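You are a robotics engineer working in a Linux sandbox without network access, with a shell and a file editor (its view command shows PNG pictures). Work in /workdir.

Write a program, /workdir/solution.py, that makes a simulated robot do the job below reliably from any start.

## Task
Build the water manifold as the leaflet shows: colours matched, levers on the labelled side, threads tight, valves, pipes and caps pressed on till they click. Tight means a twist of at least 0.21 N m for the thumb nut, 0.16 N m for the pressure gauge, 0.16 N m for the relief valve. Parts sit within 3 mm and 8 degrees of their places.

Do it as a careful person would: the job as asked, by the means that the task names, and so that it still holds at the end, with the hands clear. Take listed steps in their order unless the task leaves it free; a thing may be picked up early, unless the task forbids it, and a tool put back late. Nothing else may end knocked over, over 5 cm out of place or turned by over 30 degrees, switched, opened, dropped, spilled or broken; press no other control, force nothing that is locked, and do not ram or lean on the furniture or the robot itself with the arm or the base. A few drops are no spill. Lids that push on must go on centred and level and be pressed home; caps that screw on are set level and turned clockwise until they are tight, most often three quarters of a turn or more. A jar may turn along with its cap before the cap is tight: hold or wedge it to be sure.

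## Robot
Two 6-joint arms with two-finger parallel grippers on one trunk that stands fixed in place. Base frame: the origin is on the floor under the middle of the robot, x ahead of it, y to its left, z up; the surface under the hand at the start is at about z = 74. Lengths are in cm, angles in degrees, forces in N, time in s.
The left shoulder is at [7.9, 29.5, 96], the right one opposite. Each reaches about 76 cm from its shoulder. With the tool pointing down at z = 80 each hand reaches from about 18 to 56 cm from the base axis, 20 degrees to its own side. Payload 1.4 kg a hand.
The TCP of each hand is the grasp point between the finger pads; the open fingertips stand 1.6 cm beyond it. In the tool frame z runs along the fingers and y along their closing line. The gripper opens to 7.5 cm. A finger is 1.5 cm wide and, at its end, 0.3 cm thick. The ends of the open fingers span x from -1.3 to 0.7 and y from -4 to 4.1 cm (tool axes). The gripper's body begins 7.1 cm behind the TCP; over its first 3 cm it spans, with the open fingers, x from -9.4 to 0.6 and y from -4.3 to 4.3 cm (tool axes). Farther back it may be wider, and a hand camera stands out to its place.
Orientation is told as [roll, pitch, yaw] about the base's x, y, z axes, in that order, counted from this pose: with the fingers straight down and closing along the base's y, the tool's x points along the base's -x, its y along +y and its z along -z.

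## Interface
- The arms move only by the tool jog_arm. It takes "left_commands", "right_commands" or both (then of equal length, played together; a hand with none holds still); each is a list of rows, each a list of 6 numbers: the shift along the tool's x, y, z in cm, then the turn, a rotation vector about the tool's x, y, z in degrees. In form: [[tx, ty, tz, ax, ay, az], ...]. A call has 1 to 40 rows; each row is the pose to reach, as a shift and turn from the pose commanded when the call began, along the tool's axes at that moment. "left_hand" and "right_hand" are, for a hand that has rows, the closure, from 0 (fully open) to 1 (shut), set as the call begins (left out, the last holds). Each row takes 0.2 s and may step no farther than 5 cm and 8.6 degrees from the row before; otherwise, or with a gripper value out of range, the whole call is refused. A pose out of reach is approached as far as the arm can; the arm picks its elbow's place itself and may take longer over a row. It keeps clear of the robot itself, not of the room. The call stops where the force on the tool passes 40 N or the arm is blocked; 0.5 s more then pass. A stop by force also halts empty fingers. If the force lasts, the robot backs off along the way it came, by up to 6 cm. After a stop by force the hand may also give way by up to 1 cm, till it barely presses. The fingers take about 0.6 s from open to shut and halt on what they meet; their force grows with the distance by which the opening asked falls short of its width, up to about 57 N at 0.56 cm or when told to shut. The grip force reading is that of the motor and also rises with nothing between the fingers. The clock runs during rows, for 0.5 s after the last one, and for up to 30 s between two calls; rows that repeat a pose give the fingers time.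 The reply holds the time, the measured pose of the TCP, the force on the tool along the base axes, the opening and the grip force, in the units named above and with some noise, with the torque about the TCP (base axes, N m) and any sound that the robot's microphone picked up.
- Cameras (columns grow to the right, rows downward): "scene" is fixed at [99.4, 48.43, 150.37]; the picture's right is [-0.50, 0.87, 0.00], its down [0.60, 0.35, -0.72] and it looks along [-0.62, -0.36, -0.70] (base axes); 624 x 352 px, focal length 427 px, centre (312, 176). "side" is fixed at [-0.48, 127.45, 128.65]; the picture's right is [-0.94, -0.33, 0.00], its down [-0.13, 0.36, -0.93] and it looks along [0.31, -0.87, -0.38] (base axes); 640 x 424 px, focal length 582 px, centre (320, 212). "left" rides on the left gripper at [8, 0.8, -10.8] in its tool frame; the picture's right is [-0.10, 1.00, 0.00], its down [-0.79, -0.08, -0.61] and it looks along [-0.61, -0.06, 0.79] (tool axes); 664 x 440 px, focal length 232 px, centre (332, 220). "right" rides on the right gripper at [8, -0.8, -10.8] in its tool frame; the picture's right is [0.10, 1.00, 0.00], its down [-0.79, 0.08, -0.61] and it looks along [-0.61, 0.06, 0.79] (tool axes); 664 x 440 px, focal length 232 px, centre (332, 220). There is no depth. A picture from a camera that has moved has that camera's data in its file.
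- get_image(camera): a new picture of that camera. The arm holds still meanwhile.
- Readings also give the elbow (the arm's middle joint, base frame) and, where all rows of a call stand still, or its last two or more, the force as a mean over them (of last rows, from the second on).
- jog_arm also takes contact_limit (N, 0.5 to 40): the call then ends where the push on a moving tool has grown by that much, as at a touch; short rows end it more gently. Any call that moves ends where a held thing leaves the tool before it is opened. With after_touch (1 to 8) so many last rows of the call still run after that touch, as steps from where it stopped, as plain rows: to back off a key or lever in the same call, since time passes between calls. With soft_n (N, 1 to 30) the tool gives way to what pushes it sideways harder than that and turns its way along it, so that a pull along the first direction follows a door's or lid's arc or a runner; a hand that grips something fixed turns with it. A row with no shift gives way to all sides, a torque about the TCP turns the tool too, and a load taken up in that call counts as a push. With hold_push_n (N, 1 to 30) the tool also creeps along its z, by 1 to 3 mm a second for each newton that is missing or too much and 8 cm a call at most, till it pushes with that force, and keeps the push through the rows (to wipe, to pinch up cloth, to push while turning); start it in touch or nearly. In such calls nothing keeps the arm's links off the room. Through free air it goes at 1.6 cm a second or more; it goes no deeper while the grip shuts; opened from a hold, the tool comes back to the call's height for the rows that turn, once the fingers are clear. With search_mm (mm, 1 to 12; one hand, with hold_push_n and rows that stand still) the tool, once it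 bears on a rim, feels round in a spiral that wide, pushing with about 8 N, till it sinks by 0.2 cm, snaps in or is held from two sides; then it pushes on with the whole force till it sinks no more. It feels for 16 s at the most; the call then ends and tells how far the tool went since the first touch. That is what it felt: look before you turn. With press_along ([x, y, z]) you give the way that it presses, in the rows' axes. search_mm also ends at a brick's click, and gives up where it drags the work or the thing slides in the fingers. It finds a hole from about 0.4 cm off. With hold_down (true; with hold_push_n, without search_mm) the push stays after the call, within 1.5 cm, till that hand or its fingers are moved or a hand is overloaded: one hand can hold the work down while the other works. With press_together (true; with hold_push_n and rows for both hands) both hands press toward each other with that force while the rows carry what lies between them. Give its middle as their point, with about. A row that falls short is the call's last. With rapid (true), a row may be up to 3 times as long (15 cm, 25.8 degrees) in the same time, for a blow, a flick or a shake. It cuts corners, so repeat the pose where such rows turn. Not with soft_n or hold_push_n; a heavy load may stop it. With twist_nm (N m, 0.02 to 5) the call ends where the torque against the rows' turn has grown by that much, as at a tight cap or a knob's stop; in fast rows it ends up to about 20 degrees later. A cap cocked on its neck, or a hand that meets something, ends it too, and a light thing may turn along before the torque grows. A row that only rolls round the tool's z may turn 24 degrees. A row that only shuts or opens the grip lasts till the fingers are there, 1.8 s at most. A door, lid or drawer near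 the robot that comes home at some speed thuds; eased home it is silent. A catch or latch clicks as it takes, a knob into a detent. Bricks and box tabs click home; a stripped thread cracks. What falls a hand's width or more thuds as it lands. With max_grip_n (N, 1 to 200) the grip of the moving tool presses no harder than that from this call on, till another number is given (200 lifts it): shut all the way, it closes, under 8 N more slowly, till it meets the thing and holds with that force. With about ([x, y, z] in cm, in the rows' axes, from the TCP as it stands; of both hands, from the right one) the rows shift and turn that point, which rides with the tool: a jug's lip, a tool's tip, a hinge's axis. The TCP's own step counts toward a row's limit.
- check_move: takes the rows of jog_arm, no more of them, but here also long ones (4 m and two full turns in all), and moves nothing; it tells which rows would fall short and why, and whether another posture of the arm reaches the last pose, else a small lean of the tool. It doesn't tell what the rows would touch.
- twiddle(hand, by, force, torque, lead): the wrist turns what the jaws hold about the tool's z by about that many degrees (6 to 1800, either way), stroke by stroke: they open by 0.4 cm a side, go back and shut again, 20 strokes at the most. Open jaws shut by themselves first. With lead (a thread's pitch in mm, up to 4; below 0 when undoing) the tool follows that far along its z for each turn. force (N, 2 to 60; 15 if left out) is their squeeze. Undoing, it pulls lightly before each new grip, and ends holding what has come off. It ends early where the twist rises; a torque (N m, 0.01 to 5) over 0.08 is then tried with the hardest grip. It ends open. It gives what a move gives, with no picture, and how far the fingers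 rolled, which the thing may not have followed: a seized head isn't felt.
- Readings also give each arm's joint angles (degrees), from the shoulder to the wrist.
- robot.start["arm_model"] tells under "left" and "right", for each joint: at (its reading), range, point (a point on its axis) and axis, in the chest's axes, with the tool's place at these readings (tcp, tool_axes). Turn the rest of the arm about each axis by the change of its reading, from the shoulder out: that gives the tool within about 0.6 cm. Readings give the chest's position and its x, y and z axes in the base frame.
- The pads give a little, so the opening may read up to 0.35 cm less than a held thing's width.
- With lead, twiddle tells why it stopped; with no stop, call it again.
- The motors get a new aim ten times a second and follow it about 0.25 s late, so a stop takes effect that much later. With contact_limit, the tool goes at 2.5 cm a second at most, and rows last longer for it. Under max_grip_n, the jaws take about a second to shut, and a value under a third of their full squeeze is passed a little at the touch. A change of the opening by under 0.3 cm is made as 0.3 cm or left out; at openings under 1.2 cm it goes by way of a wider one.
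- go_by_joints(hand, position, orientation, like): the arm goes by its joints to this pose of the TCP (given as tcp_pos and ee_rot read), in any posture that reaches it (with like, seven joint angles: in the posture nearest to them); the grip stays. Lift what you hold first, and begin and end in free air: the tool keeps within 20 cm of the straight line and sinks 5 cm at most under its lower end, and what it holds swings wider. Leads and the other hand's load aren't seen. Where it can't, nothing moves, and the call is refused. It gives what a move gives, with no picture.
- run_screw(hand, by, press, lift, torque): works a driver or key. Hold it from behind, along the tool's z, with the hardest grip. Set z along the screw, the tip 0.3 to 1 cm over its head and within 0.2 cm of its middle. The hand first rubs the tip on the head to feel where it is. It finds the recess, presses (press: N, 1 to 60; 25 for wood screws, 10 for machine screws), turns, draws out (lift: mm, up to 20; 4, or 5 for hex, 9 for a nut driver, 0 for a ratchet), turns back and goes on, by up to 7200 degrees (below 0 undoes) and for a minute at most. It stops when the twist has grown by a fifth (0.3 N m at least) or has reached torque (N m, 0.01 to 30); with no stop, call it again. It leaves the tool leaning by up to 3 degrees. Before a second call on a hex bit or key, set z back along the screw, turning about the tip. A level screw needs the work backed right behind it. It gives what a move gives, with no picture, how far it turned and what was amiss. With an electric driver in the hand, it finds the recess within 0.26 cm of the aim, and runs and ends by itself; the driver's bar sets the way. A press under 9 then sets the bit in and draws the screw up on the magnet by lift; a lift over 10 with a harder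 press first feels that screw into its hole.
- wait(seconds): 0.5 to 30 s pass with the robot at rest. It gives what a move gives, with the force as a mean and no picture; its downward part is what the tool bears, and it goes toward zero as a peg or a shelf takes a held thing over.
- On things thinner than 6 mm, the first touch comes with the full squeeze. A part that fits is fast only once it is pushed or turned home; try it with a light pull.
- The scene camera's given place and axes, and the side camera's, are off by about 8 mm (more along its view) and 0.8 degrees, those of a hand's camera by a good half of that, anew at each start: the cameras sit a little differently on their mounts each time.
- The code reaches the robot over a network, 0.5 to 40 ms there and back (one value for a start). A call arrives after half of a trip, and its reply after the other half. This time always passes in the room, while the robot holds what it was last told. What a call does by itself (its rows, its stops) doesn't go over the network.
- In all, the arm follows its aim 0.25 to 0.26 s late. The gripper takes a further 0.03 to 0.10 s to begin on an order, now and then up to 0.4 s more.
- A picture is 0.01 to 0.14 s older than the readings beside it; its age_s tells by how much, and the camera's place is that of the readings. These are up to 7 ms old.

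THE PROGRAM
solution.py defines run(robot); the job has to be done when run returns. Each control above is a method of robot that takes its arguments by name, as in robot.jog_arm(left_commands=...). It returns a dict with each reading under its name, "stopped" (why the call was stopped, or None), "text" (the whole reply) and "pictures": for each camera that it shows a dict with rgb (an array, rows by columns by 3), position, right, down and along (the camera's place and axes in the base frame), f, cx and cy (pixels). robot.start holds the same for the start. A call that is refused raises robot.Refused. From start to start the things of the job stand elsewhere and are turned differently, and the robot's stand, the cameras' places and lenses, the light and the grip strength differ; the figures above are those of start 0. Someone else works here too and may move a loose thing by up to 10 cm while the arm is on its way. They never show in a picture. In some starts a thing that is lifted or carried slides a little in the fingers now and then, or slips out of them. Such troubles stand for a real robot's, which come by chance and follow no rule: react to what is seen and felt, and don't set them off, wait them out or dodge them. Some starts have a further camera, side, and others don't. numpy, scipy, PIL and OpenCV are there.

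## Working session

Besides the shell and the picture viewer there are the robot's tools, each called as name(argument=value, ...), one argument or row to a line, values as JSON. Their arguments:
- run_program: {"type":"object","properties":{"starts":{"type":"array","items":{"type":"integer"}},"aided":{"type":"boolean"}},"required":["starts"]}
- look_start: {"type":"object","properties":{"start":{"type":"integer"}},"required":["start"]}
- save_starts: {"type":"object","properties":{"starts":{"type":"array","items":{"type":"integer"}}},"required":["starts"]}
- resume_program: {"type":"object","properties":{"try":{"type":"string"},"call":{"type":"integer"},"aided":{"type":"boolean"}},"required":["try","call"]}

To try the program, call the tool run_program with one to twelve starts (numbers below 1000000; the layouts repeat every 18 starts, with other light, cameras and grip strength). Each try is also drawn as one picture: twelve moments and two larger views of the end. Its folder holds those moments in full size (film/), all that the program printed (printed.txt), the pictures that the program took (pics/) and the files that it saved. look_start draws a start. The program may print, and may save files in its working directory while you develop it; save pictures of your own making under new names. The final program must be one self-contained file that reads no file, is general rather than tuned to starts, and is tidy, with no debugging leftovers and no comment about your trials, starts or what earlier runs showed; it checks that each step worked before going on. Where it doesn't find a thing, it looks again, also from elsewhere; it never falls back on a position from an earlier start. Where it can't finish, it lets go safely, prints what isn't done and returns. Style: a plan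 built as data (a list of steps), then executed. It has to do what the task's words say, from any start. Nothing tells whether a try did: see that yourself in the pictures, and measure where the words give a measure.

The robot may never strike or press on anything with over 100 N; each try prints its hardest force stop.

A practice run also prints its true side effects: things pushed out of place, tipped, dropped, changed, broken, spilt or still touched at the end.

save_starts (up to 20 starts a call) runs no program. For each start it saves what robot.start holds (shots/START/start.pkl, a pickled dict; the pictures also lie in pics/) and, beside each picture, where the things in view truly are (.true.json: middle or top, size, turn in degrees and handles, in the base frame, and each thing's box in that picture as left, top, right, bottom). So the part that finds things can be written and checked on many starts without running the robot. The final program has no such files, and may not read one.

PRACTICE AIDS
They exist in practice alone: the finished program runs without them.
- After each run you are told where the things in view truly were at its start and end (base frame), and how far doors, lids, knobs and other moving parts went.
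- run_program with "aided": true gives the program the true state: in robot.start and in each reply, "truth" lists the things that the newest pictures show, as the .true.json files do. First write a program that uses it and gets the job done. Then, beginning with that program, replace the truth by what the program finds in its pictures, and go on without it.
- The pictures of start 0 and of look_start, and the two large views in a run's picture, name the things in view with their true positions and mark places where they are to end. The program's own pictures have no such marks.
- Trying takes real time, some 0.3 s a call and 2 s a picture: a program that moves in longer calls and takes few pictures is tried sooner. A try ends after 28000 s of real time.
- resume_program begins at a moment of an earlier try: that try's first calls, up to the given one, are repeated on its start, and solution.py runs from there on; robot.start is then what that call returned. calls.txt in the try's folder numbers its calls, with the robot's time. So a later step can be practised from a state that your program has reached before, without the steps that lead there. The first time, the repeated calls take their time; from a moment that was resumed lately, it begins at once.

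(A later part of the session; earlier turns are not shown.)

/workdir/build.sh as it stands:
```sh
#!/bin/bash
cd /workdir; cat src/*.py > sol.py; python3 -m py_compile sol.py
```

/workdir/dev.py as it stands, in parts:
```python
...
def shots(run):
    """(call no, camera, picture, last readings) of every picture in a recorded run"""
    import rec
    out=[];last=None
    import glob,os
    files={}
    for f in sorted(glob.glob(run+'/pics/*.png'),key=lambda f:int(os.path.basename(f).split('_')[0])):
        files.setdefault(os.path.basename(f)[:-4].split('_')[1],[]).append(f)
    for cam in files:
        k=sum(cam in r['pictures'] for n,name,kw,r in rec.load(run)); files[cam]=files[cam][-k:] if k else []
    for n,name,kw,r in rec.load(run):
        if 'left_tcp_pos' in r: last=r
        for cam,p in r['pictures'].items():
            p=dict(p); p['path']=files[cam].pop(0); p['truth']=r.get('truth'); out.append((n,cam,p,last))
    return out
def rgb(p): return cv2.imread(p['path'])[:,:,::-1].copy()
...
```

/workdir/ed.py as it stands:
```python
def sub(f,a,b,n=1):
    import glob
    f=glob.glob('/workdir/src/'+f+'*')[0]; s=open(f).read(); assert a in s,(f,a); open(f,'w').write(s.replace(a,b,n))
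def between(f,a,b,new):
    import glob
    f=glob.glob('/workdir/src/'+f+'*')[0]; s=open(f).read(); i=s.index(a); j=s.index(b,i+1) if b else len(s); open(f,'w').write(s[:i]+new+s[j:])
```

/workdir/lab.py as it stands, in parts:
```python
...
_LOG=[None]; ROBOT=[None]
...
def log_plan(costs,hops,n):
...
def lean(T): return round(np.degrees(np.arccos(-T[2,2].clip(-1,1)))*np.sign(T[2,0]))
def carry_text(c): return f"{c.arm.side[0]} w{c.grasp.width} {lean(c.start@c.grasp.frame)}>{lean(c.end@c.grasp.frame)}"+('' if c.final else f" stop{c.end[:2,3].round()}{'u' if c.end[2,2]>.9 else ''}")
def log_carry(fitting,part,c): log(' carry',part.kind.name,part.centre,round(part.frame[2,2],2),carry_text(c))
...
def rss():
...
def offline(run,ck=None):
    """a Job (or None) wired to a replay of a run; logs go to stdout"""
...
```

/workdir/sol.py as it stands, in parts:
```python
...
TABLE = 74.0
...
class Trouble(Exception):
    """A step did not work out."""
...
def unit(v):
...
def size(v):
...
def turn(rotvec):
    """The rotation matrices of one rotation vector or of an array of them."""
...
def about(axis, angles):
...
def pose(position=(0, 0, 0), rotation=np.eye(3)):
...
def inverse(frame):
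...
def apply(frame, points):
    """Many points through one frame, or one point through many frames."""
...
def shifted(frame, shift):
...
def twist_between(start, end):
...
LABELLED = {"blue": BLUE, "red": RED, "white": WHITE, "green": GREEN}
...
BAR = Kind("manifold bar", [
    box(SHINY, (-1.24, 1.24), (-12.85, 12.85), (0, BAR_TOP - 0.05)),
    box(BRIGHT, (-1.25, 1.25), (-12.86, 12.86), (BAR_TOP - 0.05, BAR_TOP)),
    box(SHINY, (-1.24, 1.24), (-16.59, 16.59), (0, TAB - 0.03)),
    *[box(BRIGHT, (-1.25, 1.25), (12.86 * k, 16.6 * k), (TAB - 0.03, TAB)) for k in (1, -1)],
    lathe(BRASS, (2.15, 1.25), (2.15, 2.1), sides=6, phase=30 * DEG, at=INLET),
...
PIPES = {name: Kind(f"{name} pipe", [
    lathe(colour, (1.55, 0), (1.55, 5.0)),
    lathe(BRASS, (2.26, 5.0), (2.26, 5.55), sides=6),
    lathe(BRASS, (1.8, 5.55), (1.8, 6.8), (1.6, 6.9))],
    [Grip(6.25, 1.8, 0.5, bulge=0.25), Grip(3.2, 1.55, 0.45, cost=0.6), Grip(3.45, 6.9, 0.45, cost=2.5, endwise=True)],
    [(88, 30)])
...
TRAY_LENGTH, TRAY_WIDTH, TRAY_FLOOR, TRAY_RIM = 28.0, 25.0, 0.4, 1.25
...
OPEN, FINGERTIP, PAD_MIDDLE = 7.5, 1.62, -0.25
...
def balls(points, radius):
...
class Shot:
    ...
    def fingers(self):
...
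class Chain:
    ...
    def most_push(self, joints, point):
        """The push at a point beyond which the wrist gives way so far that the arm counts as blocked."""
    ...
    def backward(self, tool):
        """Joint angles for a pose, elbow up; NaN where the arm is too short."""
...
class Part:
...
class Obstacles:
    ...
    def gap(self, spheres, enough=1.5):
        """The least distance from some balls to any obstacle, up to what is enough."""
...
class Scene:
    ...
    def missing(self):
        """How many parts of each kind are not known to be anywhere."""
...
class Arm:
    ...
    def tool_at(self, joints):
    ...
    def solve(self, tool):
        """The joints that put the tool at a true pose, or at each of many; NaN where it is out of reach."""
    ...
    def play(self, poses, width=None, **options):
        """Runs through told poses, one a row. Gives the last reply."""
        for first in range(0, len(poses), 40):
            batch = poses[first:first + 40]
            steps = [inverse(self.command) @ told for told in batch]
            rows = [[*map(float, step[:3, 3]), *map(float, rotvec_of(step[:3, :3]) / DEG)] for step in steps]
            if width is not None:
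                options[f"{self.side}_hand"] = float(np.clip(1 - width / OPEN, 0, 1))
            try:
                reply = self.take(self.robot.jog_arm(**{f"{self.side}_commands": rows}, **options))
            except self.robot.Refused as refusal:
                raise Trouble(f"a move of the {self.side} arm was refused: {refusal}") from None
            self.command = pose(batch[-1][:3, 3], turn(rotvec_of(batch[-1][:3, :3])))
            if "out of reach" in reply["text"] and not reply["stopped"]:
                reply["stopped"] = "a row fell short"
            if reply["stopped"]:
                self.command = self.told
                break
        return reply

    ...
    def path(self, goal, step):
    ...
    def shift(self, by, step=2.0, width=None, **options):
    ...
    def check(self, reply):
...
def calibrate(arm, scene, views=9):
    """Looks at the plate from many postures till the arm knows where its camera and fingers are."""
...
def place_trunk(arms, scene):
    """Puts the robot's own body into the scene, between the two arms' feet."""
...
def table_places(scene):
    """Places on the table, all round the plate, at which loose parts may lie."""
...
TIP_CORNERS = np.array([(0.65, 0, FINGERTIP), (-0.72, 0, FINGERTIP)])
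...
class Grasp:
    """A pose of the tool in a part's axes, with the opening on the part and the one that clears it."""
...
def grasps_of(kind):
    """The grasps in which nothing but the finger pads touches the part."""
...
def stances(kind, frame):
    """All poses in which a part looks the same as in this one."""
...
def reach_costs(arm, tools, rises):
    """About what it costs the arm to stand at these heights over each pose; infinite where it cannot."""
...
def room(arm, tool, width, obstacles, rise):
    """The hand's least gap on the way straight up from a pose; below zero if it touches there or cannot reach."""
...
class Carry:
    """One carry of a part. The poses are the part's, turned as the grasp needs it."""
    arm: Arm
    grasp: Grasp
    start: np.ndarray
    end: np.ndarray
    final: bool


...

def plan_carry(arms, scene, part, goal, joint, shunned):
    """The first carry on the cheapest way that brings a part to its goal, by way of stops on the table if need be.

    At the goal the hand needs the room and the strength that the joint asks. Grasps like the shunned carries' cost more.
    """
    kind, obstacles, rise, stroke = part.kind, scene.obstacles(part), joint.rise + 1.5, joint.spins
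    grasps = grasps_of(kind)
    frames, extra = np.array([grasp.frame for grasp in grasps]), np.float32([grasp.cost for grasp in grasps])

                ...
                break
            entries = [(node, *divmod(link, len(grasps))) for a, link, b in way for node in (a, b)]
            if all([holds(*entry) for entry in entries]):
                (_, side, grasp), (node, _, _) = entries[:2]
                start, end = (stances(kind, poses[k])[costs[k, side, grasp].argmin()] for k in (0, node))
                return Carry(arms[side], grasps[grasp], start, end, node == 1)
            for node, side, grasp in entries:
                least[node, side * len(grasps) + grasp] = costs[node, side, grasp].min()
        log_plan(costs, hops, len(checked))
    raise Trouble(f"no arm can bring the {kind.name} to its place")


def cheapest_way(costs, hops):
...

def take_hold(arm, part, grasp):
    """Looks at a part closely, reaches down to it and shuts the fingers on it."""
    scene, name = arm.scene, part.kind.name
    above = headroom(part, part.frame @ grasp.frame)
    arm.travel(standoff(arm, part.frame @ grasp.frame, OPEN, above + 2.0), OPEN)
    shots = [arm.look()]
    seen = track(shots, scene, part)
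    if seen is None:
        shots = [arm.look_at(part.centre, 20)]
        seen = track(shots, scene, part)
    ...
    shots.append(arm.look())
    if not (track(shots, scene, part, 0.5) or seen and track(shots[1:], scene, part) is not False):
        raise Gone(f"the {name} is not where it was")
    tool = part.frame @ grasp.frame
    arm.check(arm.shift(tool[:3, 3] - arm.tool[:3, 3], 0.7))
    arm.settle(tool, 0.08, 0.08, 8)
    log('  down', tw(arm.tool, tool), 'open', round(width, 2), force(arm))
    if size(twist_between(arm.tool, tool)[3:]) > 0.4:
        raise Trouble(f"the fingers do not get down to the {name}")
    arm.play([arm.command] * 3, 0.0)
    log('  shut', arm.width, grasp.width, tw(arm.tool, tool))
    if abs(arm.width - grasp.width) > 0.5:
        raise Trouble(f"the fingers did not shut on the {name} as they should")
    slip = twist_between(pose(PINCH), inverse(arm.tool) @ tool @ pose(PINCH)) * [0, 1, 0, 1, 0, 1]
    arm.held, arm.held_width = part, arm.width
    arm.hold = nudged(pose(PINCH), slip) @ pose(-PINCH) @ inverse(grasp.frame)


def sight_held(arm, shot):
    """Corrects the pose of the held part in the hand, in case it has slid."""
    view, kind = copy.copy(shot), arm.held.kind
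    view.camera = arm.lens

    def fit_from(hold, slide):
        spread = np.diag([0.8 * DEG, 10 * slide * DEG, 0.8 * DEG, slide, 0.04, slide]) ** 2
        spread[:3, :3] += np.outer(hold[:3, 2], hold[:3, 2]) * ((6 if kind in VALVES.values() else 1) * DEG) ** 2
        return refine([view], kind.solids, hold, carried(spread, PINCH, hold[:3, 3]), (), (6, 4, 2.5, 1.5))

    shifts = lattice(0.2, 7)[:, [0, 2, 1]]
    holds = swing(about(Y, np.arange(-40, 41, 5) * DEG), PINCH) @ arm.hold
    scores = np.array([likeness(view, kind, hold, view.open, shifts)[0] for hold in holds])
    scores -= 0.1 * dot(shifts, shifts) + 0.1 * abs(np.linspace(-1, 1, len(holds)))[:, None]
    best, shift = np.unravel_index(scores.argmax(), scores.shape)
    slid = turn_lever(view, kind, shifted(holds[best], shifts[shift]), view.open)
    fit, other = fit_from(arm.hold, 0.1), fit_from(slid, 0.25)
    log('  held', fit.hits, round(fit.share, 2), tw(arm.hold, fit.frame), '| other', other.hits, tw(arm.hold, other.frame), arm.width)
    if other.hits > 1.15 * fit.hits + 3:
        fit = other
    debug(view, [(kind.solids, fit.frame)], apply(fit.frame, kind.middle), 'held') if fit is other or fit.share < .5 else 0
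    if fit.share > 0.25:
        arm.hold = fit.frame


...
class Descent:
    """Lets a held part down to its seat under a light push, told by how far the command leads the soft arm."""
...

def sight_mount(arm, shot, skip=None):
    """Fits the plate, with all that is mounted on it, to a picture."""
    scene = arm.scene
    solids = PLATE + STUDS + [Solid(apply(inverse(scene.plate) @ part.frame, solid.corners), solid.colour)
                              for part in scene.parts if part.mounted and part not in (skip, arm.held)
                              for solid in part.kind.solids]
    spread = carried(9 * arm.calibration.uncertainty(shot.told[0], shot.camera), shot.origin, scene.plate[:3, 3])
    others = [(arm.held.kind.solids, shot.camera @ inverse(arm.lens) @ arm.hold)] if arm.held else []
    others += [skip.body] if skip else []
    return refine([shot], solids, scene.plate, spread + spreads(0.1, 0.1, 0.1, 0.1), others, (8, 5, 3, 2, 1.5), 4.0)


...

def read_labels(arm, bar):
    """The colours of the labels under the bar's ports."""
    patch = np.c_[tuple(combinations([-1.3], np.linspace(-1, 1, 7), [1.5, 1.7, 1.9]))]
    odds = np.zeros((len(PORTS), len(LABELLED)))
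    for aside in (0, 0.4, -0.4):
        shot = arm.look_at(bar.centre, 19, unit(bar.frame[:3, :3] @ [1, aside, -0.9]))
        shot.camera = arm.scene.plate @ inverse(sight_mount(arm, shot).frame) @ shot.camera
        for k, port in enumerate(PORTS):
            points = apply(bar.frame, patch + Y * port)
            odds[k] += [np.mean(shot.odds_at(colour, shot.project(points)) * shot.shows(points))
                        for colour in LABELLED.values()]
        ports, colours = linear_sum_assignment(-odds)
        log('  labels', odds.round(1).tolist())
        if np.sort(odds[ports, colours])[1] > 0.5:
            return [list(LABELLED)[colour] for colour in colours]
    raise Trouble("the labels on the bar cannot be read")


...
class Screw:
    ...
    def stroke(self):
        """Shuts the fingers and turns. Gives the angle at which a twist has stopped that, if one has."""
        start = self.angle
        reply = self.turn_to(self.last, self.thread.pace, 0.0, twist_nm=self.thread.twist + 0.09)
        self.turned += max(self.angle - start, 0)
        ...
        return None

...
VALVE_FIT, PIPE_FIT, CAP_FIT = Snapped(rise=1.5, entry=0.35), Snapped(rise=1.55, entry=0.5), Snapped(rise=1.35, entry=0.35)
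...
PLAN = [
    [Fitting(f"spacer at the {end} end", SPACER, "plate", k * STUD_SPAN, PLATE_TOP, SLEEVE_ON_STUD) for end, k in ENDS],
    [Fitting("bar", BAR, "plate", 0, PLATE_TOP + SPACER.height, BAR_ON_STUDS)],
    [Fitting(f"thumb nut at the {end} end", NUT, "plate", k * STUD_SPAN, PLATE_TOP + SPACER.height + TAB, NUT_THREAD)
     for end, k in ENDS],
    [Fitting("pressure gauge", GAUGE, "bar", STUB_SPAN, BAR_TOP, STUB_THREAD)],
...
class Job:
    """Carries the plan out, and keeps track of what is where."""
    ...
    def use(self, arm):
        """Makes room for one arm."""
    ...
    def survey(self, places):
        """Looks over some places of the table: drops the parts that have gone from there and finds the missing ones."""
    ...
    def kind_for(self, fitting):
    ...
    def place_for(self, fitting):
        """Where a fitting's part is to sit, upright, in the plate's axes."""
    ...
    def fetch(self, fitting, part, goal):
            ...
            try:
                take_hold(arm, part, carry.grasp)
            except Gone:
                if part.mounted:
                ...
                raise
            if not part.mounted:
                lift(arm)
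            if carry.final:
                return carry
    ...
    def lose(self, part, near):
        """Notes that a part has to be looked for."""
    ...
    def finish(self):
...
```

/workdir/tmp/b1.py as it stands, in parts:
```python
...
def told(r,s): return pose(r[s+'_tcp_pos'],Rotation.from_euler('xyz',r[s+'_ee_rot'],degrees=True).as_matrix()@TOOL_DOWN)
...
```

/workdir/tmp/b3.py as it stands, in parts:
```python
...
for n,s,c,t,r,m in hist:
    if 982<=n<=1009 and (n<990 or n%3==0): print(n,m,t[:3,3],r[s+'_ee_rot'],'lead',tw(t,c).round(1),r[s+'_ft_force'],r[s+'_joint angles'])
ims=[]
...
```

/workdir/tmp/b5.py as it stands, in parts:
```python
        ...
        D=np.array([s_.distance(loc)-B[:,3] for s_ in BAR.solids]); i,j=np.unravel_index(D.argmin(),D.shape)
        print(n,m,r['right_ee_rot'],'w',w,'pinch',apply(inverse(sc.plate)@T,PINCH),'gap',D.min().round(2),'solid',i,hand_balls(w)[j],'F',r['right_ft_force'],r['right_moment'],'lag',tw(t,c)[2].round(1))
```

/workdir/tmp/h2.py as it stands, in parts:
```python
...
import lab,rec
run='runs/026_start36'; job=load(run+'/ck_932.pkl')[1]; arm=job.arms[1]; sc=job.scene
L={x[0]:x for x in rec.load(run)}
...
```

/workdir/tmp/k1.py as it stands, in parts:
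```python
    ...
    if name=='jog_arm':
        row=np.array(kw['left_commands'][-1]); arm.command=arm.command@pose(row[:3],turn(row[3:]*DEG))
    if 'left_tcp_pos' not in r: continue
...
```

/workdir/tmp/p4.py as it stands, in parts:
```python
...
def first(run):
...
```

View /workdir/tmp/a.png

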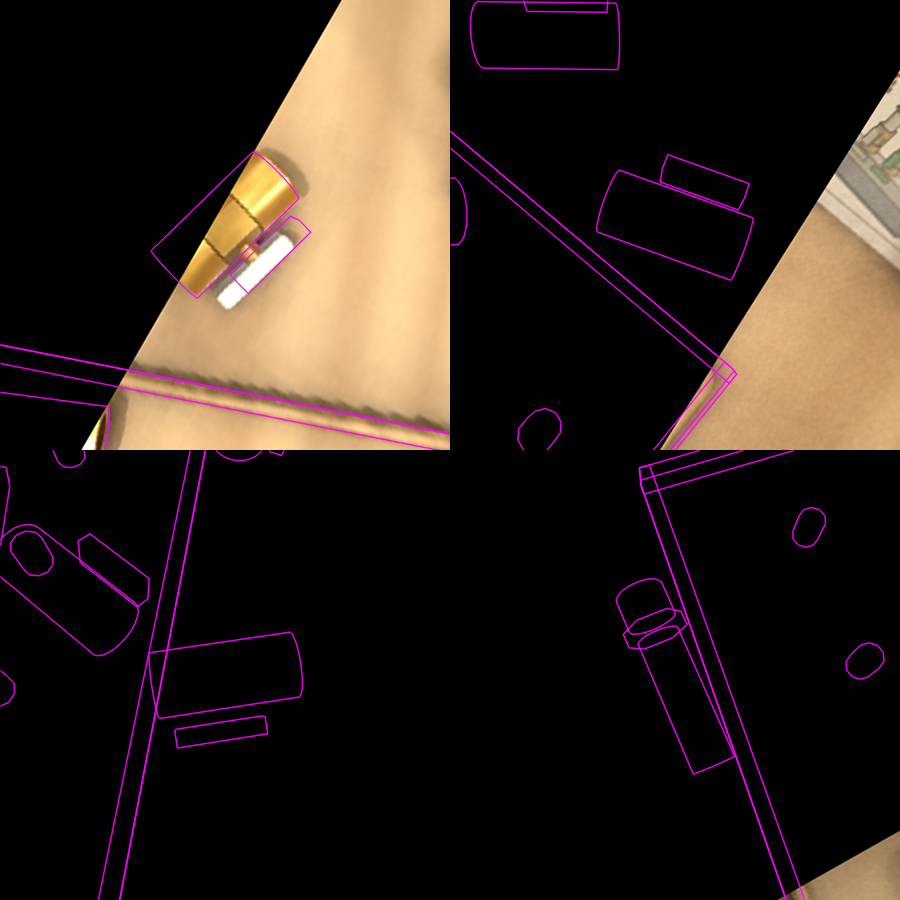

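```bash
cd /workdir; cat src/60_world.py
```

```text
# ---------------------------------------------------------------- calibration on the fingers and the plate

def table_map(shot, image, height, origin, shape, cell):
    """An image's values on a level grid; rows run along x, columns along y. Unseen cells are NaN."""
    xs, ys = np.meshgrid(*(origin[k] + cell * np.arange(shape[k]) for k in (0, 1)), indexing="ij")
    points = np.dstack([xs, ys, np.full(shape, height)])
    return np.where(shot.shows(points), shot.sample(image, shot.project(points)), np.nan)


def search_plate(shot):
    """The plate's rough pose from one picture, or None."""
    origin, cell = np.array([10.0, -50.0]), 0.5
    grey = np.nan_to_num(table_map(shot, shot.odds(GREY), TABLE + PLATE_TOP, origin, (120, 200), cell) - 0.5)
    xs, ys = np.meshgrid(*[cell * np.arange(-42, 43)] * 2, indexing="ij")
    best = (0.3, None)
    for yaw in np.arange(-90, 90, 3) * DEG:
        across, along = xs * math.cos(yaw) + ys * math.sin(yaw), ys * math.cos(yaw) - xs * math.sin(yaw)
        out = np.maximum(abs(across) - PLATE_WIDTH / 2, abs(along) - PLATE_LENGTH / 2)
        kernel = (out < 0) / (out < 0).sum() - ((out > 0) & (out < 2)) / ((out > 0) & (out < 2)).sum()
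        score = cv2.filter2D(grey, -1, kernel, borderType=cv2.BORDER_CONSTANT)
        if score.max() > best[0]:
            cells = np.array(np.unravel_index(score.argmax(), score.shape))
            best = (score.max(), pose([*(origin + cell * cells), TABLE], turn(yaw * Z)))
    return best[1]


def sight_plate(arm, shot, plate, others=(), guess=None):
    """Corrects a picture's pose by the plate's edges. Gives the fit, or None if they are not where they should be."""
    spread = arm.calibration.uncertainty(shot.told[0], shot.camera)
    doubt = 4 * math.sqrt(np.trace(spread[:3, :3]) + np.trace(spread[3:, 3:]) / 400) * shot.focal
    reaches = [reach for reach in (25, 16, 10, 6) if reach < doubt] + [6, 4, 2.5, 1.5]
    spread = carried(4 * spread, shot.origin, plate[:3, 3])
    fit = refine([shot], PLATE, plate if guess is None else guess, spread, others, reaches, spacing=5)
    if fit.hits < 30 or fit.share < 0.5:
        return None
    change = carried(np.linalg.inv(fit.information + 1e-3 * np.eye(6)), fit.frame[:3, 3], shot.origin)
    shot.camera = plate @ inverse(fit.frame) @ shot.camera
    fit.information = np.linalg.inv(change)
    return fit


def sight_fingers(arm, shots):
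    """Finds the camera's true place on the hand from the outline of the open fingers."""
    solids = [Solid(apply(frame, solid.corners), BLACK)
              for _, frame in hand_bodies(arm.width)[:2] for solid in FINGER[:2]]
    hilts = [(FINGER[2:], frame) for _, frame in hand_bodies(arm.width)[:2]]
    views = [copy.copy(shot) for shot in shots]
    for view in views:
        view.camera, view.hand = arm.told_lens, []
    points, _, normals, _, _ = outline(views[0], solids, np.eye(4), hilts, 3.0)
    normals, points = normals[points[:, 0] > -1.5], points[points[:, 0] > -1.5]
    light = np.mean([np.log(cv2.GaussianBlur(view.rgb[..., 0].astype(np.float32), (0, 0), 1) + 10) for view in views], 0)
    best = (-np.inf, None)
    for depth in np.arange(-2.4, 2.5, 0.15):
        shifts = (lattice(0.08, 25) + depth * Z) @ arm.told_lens[:3, :3].T
        pixels = views[0].project(points + shifts[:, None])
        outer, inner = (Shot.sample(light, pixels + side * normals) for side in (2, -2))
        scores = np.clip(outer - inner, -0.2, 0.6).mean(1)
        if scores.max() > best[0]:
            best = (scores.max(), shifts[scores.argmax()])
    shift = best[1]
    spread = carried(spreads(0.3, 0.3, 0.4, 0.4), arm.told_lens[:3, 3], np.zeros(3))
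    fit = refine(views, solids, pose(shift), spread, hilts, (8, 6, 4, 2.5, 1.5))
    log('fingers', round(fit.share, 2), tw(np.eye(4), fit.frame))
    if fit.share < 0.4:
        raise Trouble(f"the {arm.side} camera does not show its fingers clearly")
    arm.lens = inverse(fit.frame) @ arm.told_lens
    return fit


def plate_information(shot, plate, rim):
    """About how much these points of the plate's rim would tell of the camera's pose."""
    pixels = shot.project(rim)
    ends = abs(apply(inverse(plate), rim)[:, 1]) > PLATE_LENGTH / 2 - 0.1
    slopes = []
    for axis, use in ((plate[:3, 1], np.ones(len(rim), bool)), (plate[:3, 0], ends)):
        normals = unit((shot.project(rim + 0.1 * axis) - pixels) @ [[0, -1], [1, 0]])
        slopes.append(edge_misses(pose(shot.origin), shot, (rim - shot.origin)[use], pixels[use], normals[use])[1])
    slopes = np.vstack(slopes)
    return 4 * slopes.T @ slopes


def telling_view(arm, plate, shot, random):
    """The pose, among many that show the plate well, that adds most to the arm's calibration."""
    count = 1500
    targets = apply(plate, np.c_[random.uniform(-4, 4, count), random.uniform(-10, 10, count), np.zeros(count)])
    tools, rays = arm.aimed(targets, random.uniform(19, 30, count), random.uniform(-100, 100, count) * DEG,
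                            random.uniform(-40, 15, count) * DEG, random.uniform(-30, 30, count) * DEG, -20 * DEG)
    joints = arm.solve(tools)
    rim = apply(plate, [(x * PLATE_WIDTH / 2, y * PLATE_LENGTH / 2, PLATE_TOP)
                        for x in (-1, 1) for y in np.linspace(-1, 1, 8)])
    view, costs = copy.copy(shot), np.full(count, 50.0)
    for k in np.flatnonzero((arm.chain.margin(joints) > 4 * DEG) & (rays[:, 2] < -0.8))[:150]:
        view.camera = tools[k] @ arm.lens
        seen = view.shows(rim)
        if seen.sum() >= 11 and seen[[0, 7, 8, 15]].sum() >= 3:
            spread = arm.calibration.uncertainty(joints[k], view.camera)
            gain = spread @ plate_information(view, plate, rim[seen])
            costs[k] = -np.linalg.slogdet(np.eye(6) + gain)[1]
    return arm.first_free(tools, costs)


def calibrate(arm, scene, views=9):
    """Looks at the plate from many postures till the arm knows where its camera and fingers are."""
    random, shots = np.random.default_rng(0), []
    for x, y, yaw in [(27, 12, -10), (24, 20, 0), (30, 0, -20), (32, 25, -30), (22, 5, 10)]:
        arm.travel(tool_pose((x, y * arm.sign, 96), yaw * arm.sign * DEG, -10 * DEG))
        shots.append(arm.look())
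        guess = search_plate(shots[-1])
        fit = None if guess is None else refine(shots[-1:], PLATE, guess, spreads(3, 3, 2, 1.5), (), (16, 10, 6, 3), 5)
        if fit and fit.share > 0.5:
            break
    else:
        raise Trouble("the mounting plate is nowhere to be seen")
    if scene.plate is None:
        scene.plate = pose([*fit.frame[:2, 3], TABLE], about(Z, heading(fit.frame)))
        scene.leaflet = leaflet_at(scene.plate @ pose(15.5 * X), 10)
    for _ in range(2 * views):
        shot = shots[-1]
        fit = sight_plate(arm, shot, scene.plate, guess=search_plate(shot) if len(arm.calibration.views) < 3 else None)
        if fit:
            arm.calibration.learn(shot.told, shot.camera, fit.information)
            scene.trunk = arm.calibration.foot
        if len(arm.calibration.views) >= views:
            return sight_fingers(arm, shots)
        arm.travel(telling_view(arm, scene.plate, shot, random))
        shots.append(arm.look())
    raise Trouble(f"the {arm.side} camera could not be calibrated on the plate")


def place_trunk(arms, scene):
    """Puts the robot's own body into the scene, between the two arms' feet."""
    told = np.array([arm.chain.points[0] for arm in arms])
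    true = np.array([apply(arm.calibration.foot, arm.chain.points[0]) for arm in arms])
    rotation = about(Z, angle_about(Z, told[0] - told[1], true[0] - true[1]))
    scene.trunk = pose((true.mean(0) - rotation @ told.mean(0)) * [1, 1, 0], rotation)


def park(arm):
    """Takes the hand out of the way, high up at the arm's own side."""
    place = arm.calibration.foot @ tool_pose((27, 42 * arm.sign, 98), 20 * arm.sign * DEG)
    if size(twist_between(arm.tool, place)) > 3:
        arm.travel(place, None if arm.held else OPEN)


# ---------------------------------------------------------------- keeping track of the table

def well_shown(shot, scene, places):
    """Which places of the table a picture shows from near enough and from above."""
    towards = places - shot.origin
    distance = np.linalg.norm(towards, axis=1)
    good = shot.shows(places) & shot.shows(places + 4 * Z) & (distance < 36) & (towards[:, 2] < -0.62 * distance)
    blocked = cast([(TRUNK, scene.trunk), *scene.leaflet], shot.origin, unit(towards[good] + 2 * Z))[0]
    good[good] = blocked > distance[good]
    return good


def scan(arm, scene, places, random, times=2, most=9):
    """Takes pictures till nearly all places have been shown so many times."""
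    needs, shots = np.full(len(places), float(times)), []
    view = arm.look()
    while len(shots) < most and needs.sum() > 0.015 * len(places):
        count = 1200
        targets = random.choice(places, count, p=needs / needs.sum())
        tools, _ = arm.aimed(targets, random.uniform(22, 30, count), random.uniform(-110, 110, count) * DEG,
                             random.uniform(-40, 20, count) * DEG, random.uniform(-25, 25, count) * DEG)
        gains = np.zeros(count)
        for k in np.flatnonzero((arm.margin(tools) > 4 * DEG) & (tools[:, 2, 3] > TABLE + 11))[:160]:
            view.camera = tools[k] @ arm.lens
            gains[k] = needs ** 2 @ well_shown(view, scene, places)
        if gains.max() < 0.01 * len(places):
            break
        arm.travel(arm.first_free(tools, -10 * gains / gains.max()), OPEN)
        shots.append(arm.look())
        needs = np.maximum(needs - well_shown(shots[-1], scene, places), 0)
    return shots


def table_places(scene):
    """Places on the table, all round the plate, at which loose parts may lie."""
    places = apply(scene.plate, np.c_[tuple(combinations(np.arange(-22, 19, 2.0), np.arange(-56, 57, 2.0), [0]))])
    (stand,), foot = scene.leaflet[0]
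    behind = stand.distance(apply(inverse(foot), places + Z)) < 0
    return places[~behind & (apply(inverse(scene.trunk), places)[:, 0] > 14)]


def leaflet_at(frame, spare):
    """The room that the leaflet's stand takes behind the middle of its foot edge, with some to spare."""
    half = LEAFLET_WIDTH / 2 + spare
    return [([Solid([(LEAFLET_SLOPE * z + depth, y, z) for z in (0, LEAFLET_HEIGHT + spare) for y in (-half, half)
                     for depth in (-min(spare, 3.5), 25)], WHITE)], frame)]


def search_leaflet(shots, scene):
    """The pose of the leaflet's foot edge, where the table's wood ends behind the plate; None if it is not seen."""
    cell, shape = 0.5, (70, 170)
    origin = scene.plate[:2, 3] + [0, -42]
    maps = np.array([table_map(shot, shot.odds(WOOD), TABLE, origin, shape, cell) - 0.5 for shot in shots])
    wood = np.nansum(maps, 0) / (np.isfinite(maps).sum(0) + 0.5)
    xs, ys = np.meshgrid(*[cell * np.arange(-52, 53)] * 2, indexing="ij")
    best = (0.4, None)
    for yaw in heading(scene.plate) + np.arange(-20, 21) * DEG:
        across = xs * math.cos(yaw) + ys * math.sin(yaw)
        out = np.maximum(-across, abs(ys * math.cos(yaw) - xs * math.sin(yaw)) - LEAFLET_WIDTH / 2)
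        inside, around = (out < 0) & (across < 2), (out > 0) & (out < 2) & (across < 2)
        score = cv2.filter2D(wood, -1, around / around.sum() - inside / inside.sum(), borderType=cv2.BORDER_CONSTANT)
        if score.max() > best[0]:
            cells = np.array(np.unravel_index(score.argmax(), score.shape))
            best = (score.max(), pose([*(origin + cell * cells), TABLE], about(Z, yaw)))
    log('leaflet', round(best[0], 2), None if best[1] is None else tw(np.eye(4), inverse(scene.plate) @ best[1]))
    return best[1]


def search_tray(shots, scene, side):
    """The pose of the tray on one side of the plate, from the shade along its rim; None if there is none."""
    cell, shape = 0.25, (220, 240)
    origin = scene.plate[:2, 3] + [-30, 35 * side - 30]
    ridges = []
    for shot in shots:
        light = np.log(cv2.GaussianBlur(shot.rgb[..., 0].astype(np.float32), (0, 0), 0.8) + 10)
        flat = table_map(shot, light, TABLE + 0.6, origin, shape, cell)
        ridges.append([np.clip(ndimage.uniform_filter1d(np.nan_to_num(flat), 9, axis) - flat, 0, 0.15)
                       + 0 * ndimage.correlate1d(flat, np.ones(9), axis) for axis in (0, 1)])
    ridges = np.nansum(ridges, 0) / (np.isfinite(ridges).sum(0) + 0.5)
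    xs, ys = np.meshgrid(*[cell * np.arange(-72, 73)] * 2, indexing="ij")
    best = (0.025, None)
    for yaw in heading(scene.plate) + np.arange(-12, 12.5, 1.5) * DEG:
        across = abs(xs * math.cos(yaw) + ys * math.sin(yaw)) - TRAY_LENGTH / 2 + 0.25
        along = abs(ys * math.cos(yaw) - xs * math.sin(yaw)) - TRAY_WIDTH / 2 + 0.25
        kernels = [np.exp(-(a / 0.45) ** 2) * (b < 0) for a, b in ((across, along), (along, across))]
        score = sum(cv2.filter2D(ridge, -1, kernel / kernel.sum() / 2, borderType=cv2.BORDER_CONSTANT)
                    for ridge, kernel in zip(ridges, kernels))
        if score.max() > best[0]:
            cells = np.array(np.unravel_index(score.argmax(), score.shape))
            best = (score.max(), pose([*(origin + cell * cells), TABLE], about(Z, yaw)))
    return best[1]
```

```bash
cd /workdir; sed -n '/^def track/,$p' src/35_detect.py
```

```text
def track(shots, scene, part, slack=1.2):
    """Corrects a resting part's pose by close pictures. Gives whether it is there, or None if it is out of view."""
    kind, others = part.kind, [scene.beam, *scene.bodies(part)]
    mask, shifts = clear_view(shots[-1], scene, part), lattice(slack / 5, 5)
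    agreement, seen, _ = likeness(shots[-1], kind, part.frame, mask, shifts)
    if seen[0] < 0.5:
        return None
    frame = shifted(part.frame, shifts[(agreement - 0.1 * dot(shifts, shifts)).argmax()])
    frame = polish(shots[-1], kind, frame, mask)
    fit = refine(shots, kind.solids, frame, rest_spread(kind, frame, up=0.3), others, (5, 3, 2, 1.5))
    agreement, seen, _ = likeness(shots[-1], kind, fit.frame, mask)
    log('  track', kind.name, (agreement[0] / max(seen[0], 0.5)).round(2), round(fit.share, 2), tw(part.frame, fit.frame)) if size(part.centre - shots[-1].origin) < 19 and slack != 1.0 else 0
    if agreement[0] < 0.2 * seen[0] or fit.share < 0.35:
        return False
    part.frame = fit.frame
    return True


def second_thought(shot, scene, part):
    """Gives a part another colour or turns it round if a close picture fits that better. Tells if it did."""
    kind, frame = part.kind, part.frame
    lying = abs(frame[2, 2]) < 0.5 and not kind.keyed
    flipped = swing(about(Z, math.pi), part.centre) @ frame if lying else frame @ swing(about(X, math.pi), kind.middle)
    family = next((list(kinds.values()) for kinds in (VALVES, PIPES) if kind in kinds.values()), [kind])
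    frames = [frame, flipped] if abs(frame[2, 2]) < 0.5 else [frame]
    if frame[2, 2] > 0.9 and kind in VALVES.values():
        frames = frame @ SPINS
    mask = clear_view(shot, scene, part)
    rivals = [(other, polish(shot, other, each, mask)) for other in family for each in frames]
    scores = np.array([likeness(shot, *rival, mask)[0][0] for rival in rivals])
    log('  rivals', scores.reshape(len(family), -1).max(1), scores.reshape(len(family), -1)[family.index(kind)]) if len(scores) > 1 else 0
    if scores.max() < scores[family.index(kind) * len(frames)] + 0.08:
        return False
    part.kind, part.frame = rivals[scores.argmax()]
    return True


def rest_spread(kind, frame, across=0.4, up=0.12):
    """How far a resting part may be from a rough pose."""
    upright = abs(frame[2, 2]) > 0.99
    spin = 2 if kind is BAR else 12
    spread = spreads(0.3, 0.01 if upright and not kind.keyed else spin, across, up)
    return carried(spread, apply(frame, kind.middle), frame[:3, 3])
```

```bash
cd /workdir; ./py - <<'E'
from ed import *
sub('70','''    """One carry of a part. The poses are the part's, turned as the grasp needs it."""
    arm: Arm
    grasp: Grasp
    start: np.ndarray
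    end: np.ndarray
    final: bool
''','''    """One carry of a part, or a mere shove with open fingers. The poses are the part's, turned as the grasp needs it."""
    arm: Arm
    grasp: Grasp
    start: np.ndarray
    end: np.ndarray
    final: bool = False
    shove: bool = False
''')
sub('70','''def plan_carry(''','''def plan_shove(arms, scene, part):
    """How to push a part that is hemmed in out into the open, with the fingertips over the trays' rim."""
    kind, obstacles, starts = part.kind, scene.obstacles(part), stances(part.kind, part.frame)
    core = balls(apply(part.frame, Z * np.linspace(0.5, kind.height - 0.5, 6)[:, None]), 0.4)
    options = [(cost + grasp.cost, arm, grasp, start) for arm in arms for grasp in grasps_of(kind)
               for cost, start in zip(reach_costs(arm, starts @ grasp.frame, [0, 5]), starts) if cost < np.inf]
    for (_, arm, grasp, start), far in itertools.product(sorted(options, key=lambda option: option[0]), (3.5, -3.5)):
        tool, width = start @ grasp.frame, min(grasp.span + 0.8, OPEN)
        push = far * unit(tool[:3, 1] * [1, 1, 0])
        raised = shifted(tool, Z * max(TABLE + TRAY_RIM + 0.25 - apply(tool, TIP_CORNERS)[:, 2].min(), 0))
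        if (all(obstacles.gap(core + [*share * push, 0]) > 0 for share in (0.2, 0.4, 0.7, 1))
                and all(room(arm, shifted(raised, share * push), width, obstacles, 4.0) > 0.1 for share in (0, 0.5, 1))):
            return Carry(arm, Grasp(inverse(start) @ raised, grasp.width, grasp.span, 0.0), start, shifted(start, push),
                         shove=True)
    raise Trouble(f"no hand can get at the {kind.name}")


def plan_carry(''')
sub('70','''        log_plan(costs, hops, len(checked))
''','''        log_plan(costs, hops, len(checked))
    if not part.mounted and np.isfinite(costs[1]).any():
        return plan_shove(arms, scene, part)
''')
sub('80','''def take_hold(arm, part, grasp):
    """Looks at a part closely, reaches down to it and shuts the fingers on it."""''','''def reach_down(arm, part, grasp):
    """Looks at a part closely and puts the open fingers round it."""''')
sub('80','''        raise Trouble(f"the fingers do not get down to the {name}")
    arm.play''','''        raise Trouble(f"the fingers do not get down to the {name}")


def take_hold(arm, part, grasp):
    """Shuts the fingers on the part that is between them."""
    tool = part.frame @ grasp.frame
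    arm.play''')
sub('80','did not shut on the {name} as','did not shut on the {part.kind.name} as')
sub('90','''                take_hold(arm, part, carry.grasp)
''','''                reach_down(arm, part, carry.grasp)
''')
sub('90','''                raise
            if not part.mounted:
''','''                raise
            if carry.shove:
                self.lose(part, part.centre)
                arm.check(arm.shift((carry.end - carry.start)[:3, 3], 0.5))
                raise Trouble(f"the {part.kind.name} had to be pushed into the open first")
            take_hold(arm, part, carry.grasp)
            if not part.mounted:
''')
s=open('lab.py').read()
s=s.replace('''+('' if c.final else f" stop''','''+(' SHOVE' if c.shove else '')+('' if c.final else f" stop''')
open('lab.py','w').write(s)
E
./build.sh; cat > tmp/p6.py <<'E'
import sys; sys.path.insert(0,'/workdir/tmp')
from p4 import *
lab._LOG[0]=sys.stdout
job=first('runs/025_start41'); sc=job.scene; p=[p for p in sc.parts if p.kind is PIPES['green']][0]
t=time.time(); c=plan_carry(job.arms,sc,p,sc.plate@pose((0,0,9.4)),PIPE_FIT,[]); print(carry_text(c),(c.end-c.start)[:3,3],(c.start@c.grasp.frame)[:3,3],time.time()-t)
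# far plates: nut goals
for run in ['026_start36']:
  for xy in [(50.5,14),(50.5,4),(45.5,14),(35.5,-6),(35.5,9)]:
    job=first('runs/'+run); sc=job.scene; G=sc.trunk
    new=G@pose((*xy,TABLE)); D=new@inverse(sc.plate); sc.plate=new; sc.parts=[]; sc.trays={}; sc.leaflet=[(s,D@f) for s,f in sc.leaflet]; job.labels=list(LABELLED); out=[]
    for step in PLAN:
      for f in step:
        k=job.kind_for(f); goal=sc.plate@job.place_for(f); p=Part(k,goal,True); sc.parts.append(p); job.parts[f.name]=p
        if k is BAR: continue
        try: c=plan_carry(job.arms,sc,p,goal,f.joint,[]); T=c.end@c.grasp.frame; out.append(f"{c.arm.side[0]}{lean(T)}"+(f"({c.arm.chain.most_push(c.arm.solve(T),apply(inverse(c.arm.calibration.foot),goal[:3,3])):.0f})" if isinstance(f.joint,Snapped) else ''))
        except Trouble: out.append('FAIL')
    print(xy,' '.join(out))
E
./py tmp/p6.py
```

```text
[0]   plan failed: start [0 0] goal [377 199] stops 95 checked 118
r w1.8 3>3 SHOVE stop[ 48. -23.] [3.49 0.26 0.  ] [ 44.72 -29.7   77.16] 1.7198665142059326
(50.5, 14) l-10 r-25 l5 r-25 l-15 l-25 l-5(74) l-15(126) l-20(55) l-20(56) l-20(50) l-20(49) l-25(42) l-25(39) l-20(49) l-20(48) l-20(48) l-25(38)
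(50.5, 4) l-10 r-15 l-20 r-20 l-15 r-20 l-20(104) l-20(57) l-25(38) r-25(37) l-25(42) l-25(38) l-30(34) r-30(34) l-25(41) l-25(38) l-30(33) r-30(33)
(45.5, 14) l-5 r-15 l10 r-20 l-5 l-20 l0(48) l-10(299) l-10(244) l-15(137) l-10(335) l-15(115) l-15(112) l-20(48) l-10(400) l-15(110) l-15(108) l-20(48)
(35.5, -6) l-5 r-5 l-15 r10 l-5 r0 l-5(107) r-5(93) r0(48) r0(45) l-15(104) r-10(498) r-10(374) r-5(75) l-15(102) r-10(601) r-10(416) r-10(614)
(35.5, 9) l0 r-5 l10 l-10 l0 r-5 l0(54) l0(44) l-5(83) l-5(88) l-5(68) l-10(351) l-10(400) l-10(433) l-10(350) l-10(406) l-10(466) l-10(537)
```

```bash
cd /workdir; cat > tmp/smoke.py <<'E'
import sys; sys.path.insert(0,'/workdir/tmp')
from p4 import *
import dev,rec
lab._LOG[0]=open('/workdir/tmp/smoke.txt','w')
run='runs/026_start36'; job=first(run); sc=job.scene
PIC={c:dict(p,rgb=dev.rgb(p)) for m,c,p,l in dev.shots(run) if m in range(20,70)}
class Stub:
    class Refused(Exception): pass
    n=0; t=0
    def __init__(s): s.T={a.side:a.told.copy() for a in job.arms}; s.C=dict(s.T); s.w={'left':7.5,'right':7.5}; s.grip=2; s.floor=None; s.strokes=0; s.m=0
    def reply(s,stopped=None,text=''):
        r={'stopped':stopped,'text':text,'time':s.t}; s.n+=1
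        for a in job.arms:
            T=s.T[a.side]; j=a.chain.backward(T)/DEG
            r.update({a.side+'_tcp_pos':T[:3,3],a.side+'_ee_rot':Rotation.from_matrix(T[:3,:3]@TOOL_DOWN.T).as_euler('xyz',degrees=True),a.side+'_joint angles':np.r_[j[:2],0,j[2:]],a.side+'_width':s.w[a.side],a.side+'_moment':[0,0,s.m],a.side+'_ft_force':[0,0,0]})
        return r
    def wait(s,seconds): s.t+=seconds; return s.reply()
    def get_image(s,camera):
        a=[a for a in job.arms if a.side==camera][0]; C=s.T[camera]@a.told_lens
        return {'pictures':{camera:dict(PIC[camera],position=C[:3,3],right=C[:3,0],down=C[:3,1],along=C[:3,2])}}
    def jog_arm(s,**k):
        side='left' if 'left_commands' in k else 'right'; rows=np.array(k[side+'_commands']); prev=np.eye(4); assert np.isfinite(rows).all() and 0<len(rows)<=40
        for r in rows:
            P=pose(r[:3],turn(r[3:]*DEG)); d=twist_between(prev,P); prev=P
            if size(d[3:])>5 or size(d[:3])>8.6*DEG: print('REFUSE',d); traceback.print_stack(limit=5)
        s.C[side]=s.C[side]@P; s.T[side]=s.C[side].copy(); s.t+=.2*len(rows)+.5; stopped=None; text=''
        if side+'_hand' in k: s.w[side]=max(7.5*(1-k[side+'_hand']),s.grip if k[side+'_hand']==1 else 0)
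        a=[a for a in job.arms if a.side==side][0]
        if s.floor is not None and a.held:
            z=(a.tool_at(a.chain.backward(s.T[side]))@a.hold)[2,3]
            if z<s.floor: s.T[side][2,3]+=s.floor-z; text='heard: snap' if s.floor-z>3 else ''
        if 'twist_nm' in k and len(rows)>3:
            s.strokes+=1
            if s.strokes%4==0: stopped='torque'; s.m=.6; s.C[side]=s.T[side].copy()
            else: s.m=.05
        return s.reply(stopped,text)
R=Stub(); lab.ROBOT[0]=None
for a in job.arms: a.robot=R; a.command=a.told
real={k:getattr(sol,k) for k in 'track second_thought sight_held sight_mount inspect read_labels take_hold let_go'.split()}
def both(name,fake):
    def f(*a,**k):
        keep=[(p,p.kind,p.frame) for p in sc.parts]; holds=[(x,x.hold) for x in job.arms]
        try: r=real[name](*a,**k)
        except Trouble: r=None
        for p,kk,fr in keep: p.kind,p.frame=kk,fr
        for x,h in holds: x.hold=h
        return fake(r,*a)
    setattr(sol,name,f)
both('track',lambda *a:True); both('second_thought',lambda *a:False); both('sight_held',lambda *a:None); both('inspect',lambda *a:np.zeros(6)); both('read_labels',lambda *a:list(LABELLED))
def fm(r,*a): r.frame=sc.plate; r.hits=r.total=200; return r
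both('sight_mount',fm)
def th(arm,part,grasp): R.grip=grasp.width; real['take_hold'](arm,part,grasp)
sol.take_hold=th
def lg(arm): real['let_go'](arm); R.floor=None
sol.let_go=lg
D0=Descent.__init__
def D1(s,arm,seat,rise): D0(s,arm,seat,rise); R.floor=seat[2,3]
Descent.__init__=D1
job.fast=set(); job.shunned={}
for p in sc.parts:
    if p.kind in VALVES.values() and p.frame[2,2]<.5 and p.frame[2,0]<0:
        r=p.kind.rests[1 if p.frame[2,1]>0 else 2]; Q=about(Z,math.atan2(p.frame[1,2],p.frame[0,2])-math.atan2(r[1,2],r[0,2]))@r[:3,:3]
        p.frame=pose(p.centre-Q@p.kind.middle,Q)
for step in PLAN:
    job.do(step); print(step[0].name,R.n,round(R.t))
job.finish(); print(len(job.done))
E
time ./py tmp/smoke.py 2>&1 | tail -40; grep "carry\|TROUB\|screw from\|most" tmp/smoke.txt | cut -c1-150
```

```text
spacer at the inlet end 61 75
bar 89 105
thumb nut at the inlet end 189 246
pressure gauge 228 332
relief valve 309 459
valve 1 578 769
pipe 1: the blue pipe is not home yet
pipe 2: the red pipe is not home yet
pipe 1 745 956
cap 1 901 1132
19
[0]  carry spacer sleeve [37.07 54.05 75.1 ] 1.0 l w2.17 -5>-5
[0]  carry spacer sleeve [31.56 54.06 75.11] 1.0 l w2.17 -30>-30
[0]  carry manifold bar [30.07  3.88 76.16] 1.0 l w5.97 -5>-5
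[0]  carry thumb nut [27.64 38.17 75.16] 1.0 l w2.72 10>10
[0]   screw from -15 to 40 opening 4.42 height 0.0
[0]  carry thumb nut [28.83 47.86 75.21] 1.0 l w2.72 -5>-5 stop[30.  5.]u
[0]  carry thumb nut [30.03  4.76 74.8 ] 1.0 r w2.72 -15>-15
[0]   screw from -10 to 40 opening 4.42 height 0.0
[0]  carry pressure gauge [ 31.15 -21.96  77.07] 1.0 l w4.55 -30>-30
[0]   screw from -50 to 100 opening 6.25 height 0.0
[0]  carry relief valve [ 37.36 -33.87  75.87] 0.11 r w2.75 -1>-1 stop[ 35. -26.]
[0]  carry relief valve [ 36.32 -27.95  75.74] 0.11 r w2.75 34>-50 stop[30.  5.]u
[0]  carry relief valve [30.03  4.75 76.79] 1.0 r w2.75 -10>-10
[0]   screw from -50 to 100 opening 4.45 height 0.0
[0]  carry blue lever valve [53.84 41.61 75.26] 0.0 l w5.0 -18>-18 stop[36. 39.]
[0]  carry blue lever valve [34.3  36.54 75.57] 0.0 l w3.49 -40>50 stop[34. 14.]u
[0]  carry blue lever valve [34.03 13.99 76.5 ] 1.0 l w2.34 -10>-10
[0]   most push 42
[0]  carry red lever valve [40.47 44.25 75.53] 0.0 l w5.0 -8>-8 stop[36. 39.]
[0]  carry red lever valve [34.3  36.54 75.57] 0.0 l w3.49 -40>50 stop[34. 14.]u
[0]  carry red lever valve [34.03 13.99 76.5 ] 1.0 l w2.34 -15>-15
[0]   most push 42
[0]  carry white lever valve [46.64 29.7  77.05] 1.0 l w2.34 -20>-20
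[0]   most push 42
[0]  carry green lever valve [42.17 39.91 75.59] 0.0 l w3.49 5>5 stop[33. 11.]
[0]  carry green lever valve [31.28  9.33 75.17] 0.0 r w3.49 -45>45 stop[ 36. -28.]u
[0]  carry green lever valve [ 36.32 -27.95  76.9 ] 1.0 r w2.34 -15>-15
[0]   most push 42
[0]  carry blue pipe [ 50.1  -23.92  77.82] 1.0 r w1.8 -35>-35
[0]   most push 18
[0] TROUBLE pipe 1 the blue pipe is not home yet 
[0]  carry blue pipe [45.14 12.32 86.7 ] 1.0 l w1.8 -15>-15
[0]   most push 42
[0]  carry red pipe [ 47.96 -45.99  74.88] 0.03 r w1.8 -43>45
[0]   most push 13
[0] TROUBLE pipe 2 the red pipe is not home yet 
[0]  carry red pipe [45.38  7.84 86.7 ] 1.0 l w1.8 -20>-20
[0]   most push 42
[0]  carry white pipe [ 49.86 -18.27  78.13] 1.0 r w1.8 -20>-20
[0]   most push 42
[0]  carry green pipe [ 50.42 -29.59  77.9 ] 1.0 r w1.8 -20>-20
[0]   most push 42
[0]  carry test cap [ 42.16 -18.79  75.46] 1.0 r w2.66 0>0 stop[32. -7.]u
[0]  carry test cap [32.18 -7.15 75.1 ] 1.0 l w2.66 -15>-15
[0]   most push 42
[0]  carry test cap [ 42.41 -24.33  75.49] 1.0 r w2.66 -25>-25
[0]   most push 35
[0]  carry test cap [ 42.93 -29.89  75.48] 1.0 r w2.66 -20>-20
[0]   most push 42
[0]  carry test cap [ 31.36 -38.17  75.44] 1.0 r w2.66 -20>-20
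[0]   most push 42
real	1m0.256s
user	0m59.036s
sys	0m0.259s
```

```bash
cd /workdir; free -g | head -2; nproc; df -h /workdir | tail -1; du -sh runs; cat solution.py; cp sol.py runs/028_sol.py
```

```text
               total        used        free      shared  buff/cache   available
Mem:               3           0           3           0           0           3
2
/dev/vda        252G  3.5G   78G   5% /
1.9G	runs
import sys; sys.path.insert(0,"/workdir")
import lab
def run(robot):
    lab.main(robot)
```

```bash
cd /workdir; free -m | head -2; cat > tmp/mem.py <<'E'
from lab import *
import lab,tracemalloc
print('import',rss())
offline('026_start36'); lab._LOG[0]=open('/dev/null','w'); print('replay loaded',rss())
job=Job(lab.ROBOT[0]); t=time.time()
try:
    for arm in job.arms: calibrate(job.use(arm),job.scene); print('cal',rss(),time.time()-t)
    place_trunk(job.arms,job.scene); job.survey(table_places(job.scene))
except Exception: traceback.print_exc()
print('survey',rss(),time.time()-t,job.scene.missing())
E
./py tmp/mem.py 2>&1 | tail
```

```text
               total        used        free      shared  buff/cache   available
Mem:            3984         345        3507          13         356        3639
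       [ 0.,  0.,  0.,  1.]]), array([[ 0.03, -0.02,  1.  , -3.45],
       [ 0.5 ,  0.87,  0.  ,  0.  ],
       [-0.87,  0.5 ,  0.03,  0.8 ],
       [ 0.  ,  0.  ,  0.  ,  1.  ]])], keyed=False): 1, Kind(name='green pipe', solids=[<sol.Solid object at 0x7f692aa8a5d0>, <sol.Solid object at 0x7f692aa8a6d0>, <sol.Solid object at 0x7f692aa8a850>], grips=[Grip(height=6.25, width=1.8, depth=0.5, turns=(0,), offset=0.0, cost=0.0, lean=110, endwise=False, bulge=0.25), Grip(height=3.2, width=1.55, depth=0.45, turns=(0,), offset=0.0, cost=0.6, lean=110, endwise=False, bulge=0.06), Grip(height=3.45, width=6.9, depth=0.45, turns=(0,), offset=0.0, cost=2.5, lean=110, endwise=True, bulge=0.06)], rests=[array([[ 1.,  0.,  0., -0.],
       [ 0.,  1.,  0., -0.],
       [ 0.,  0.,  1., -0.],
       [ 0.,  0.,  0.,  1.]]), array([[ 0.03, -0.02,  1.  , -3.45],
       [ 0.5 ,  0.87,  0.  ,  0.  ],
       [-0.87,  0.5 ,  0.03,  0.8 ],
       [ 0.  ,  0.  ,  0.  ,  1.  ]])], keyed=False): 1}
```

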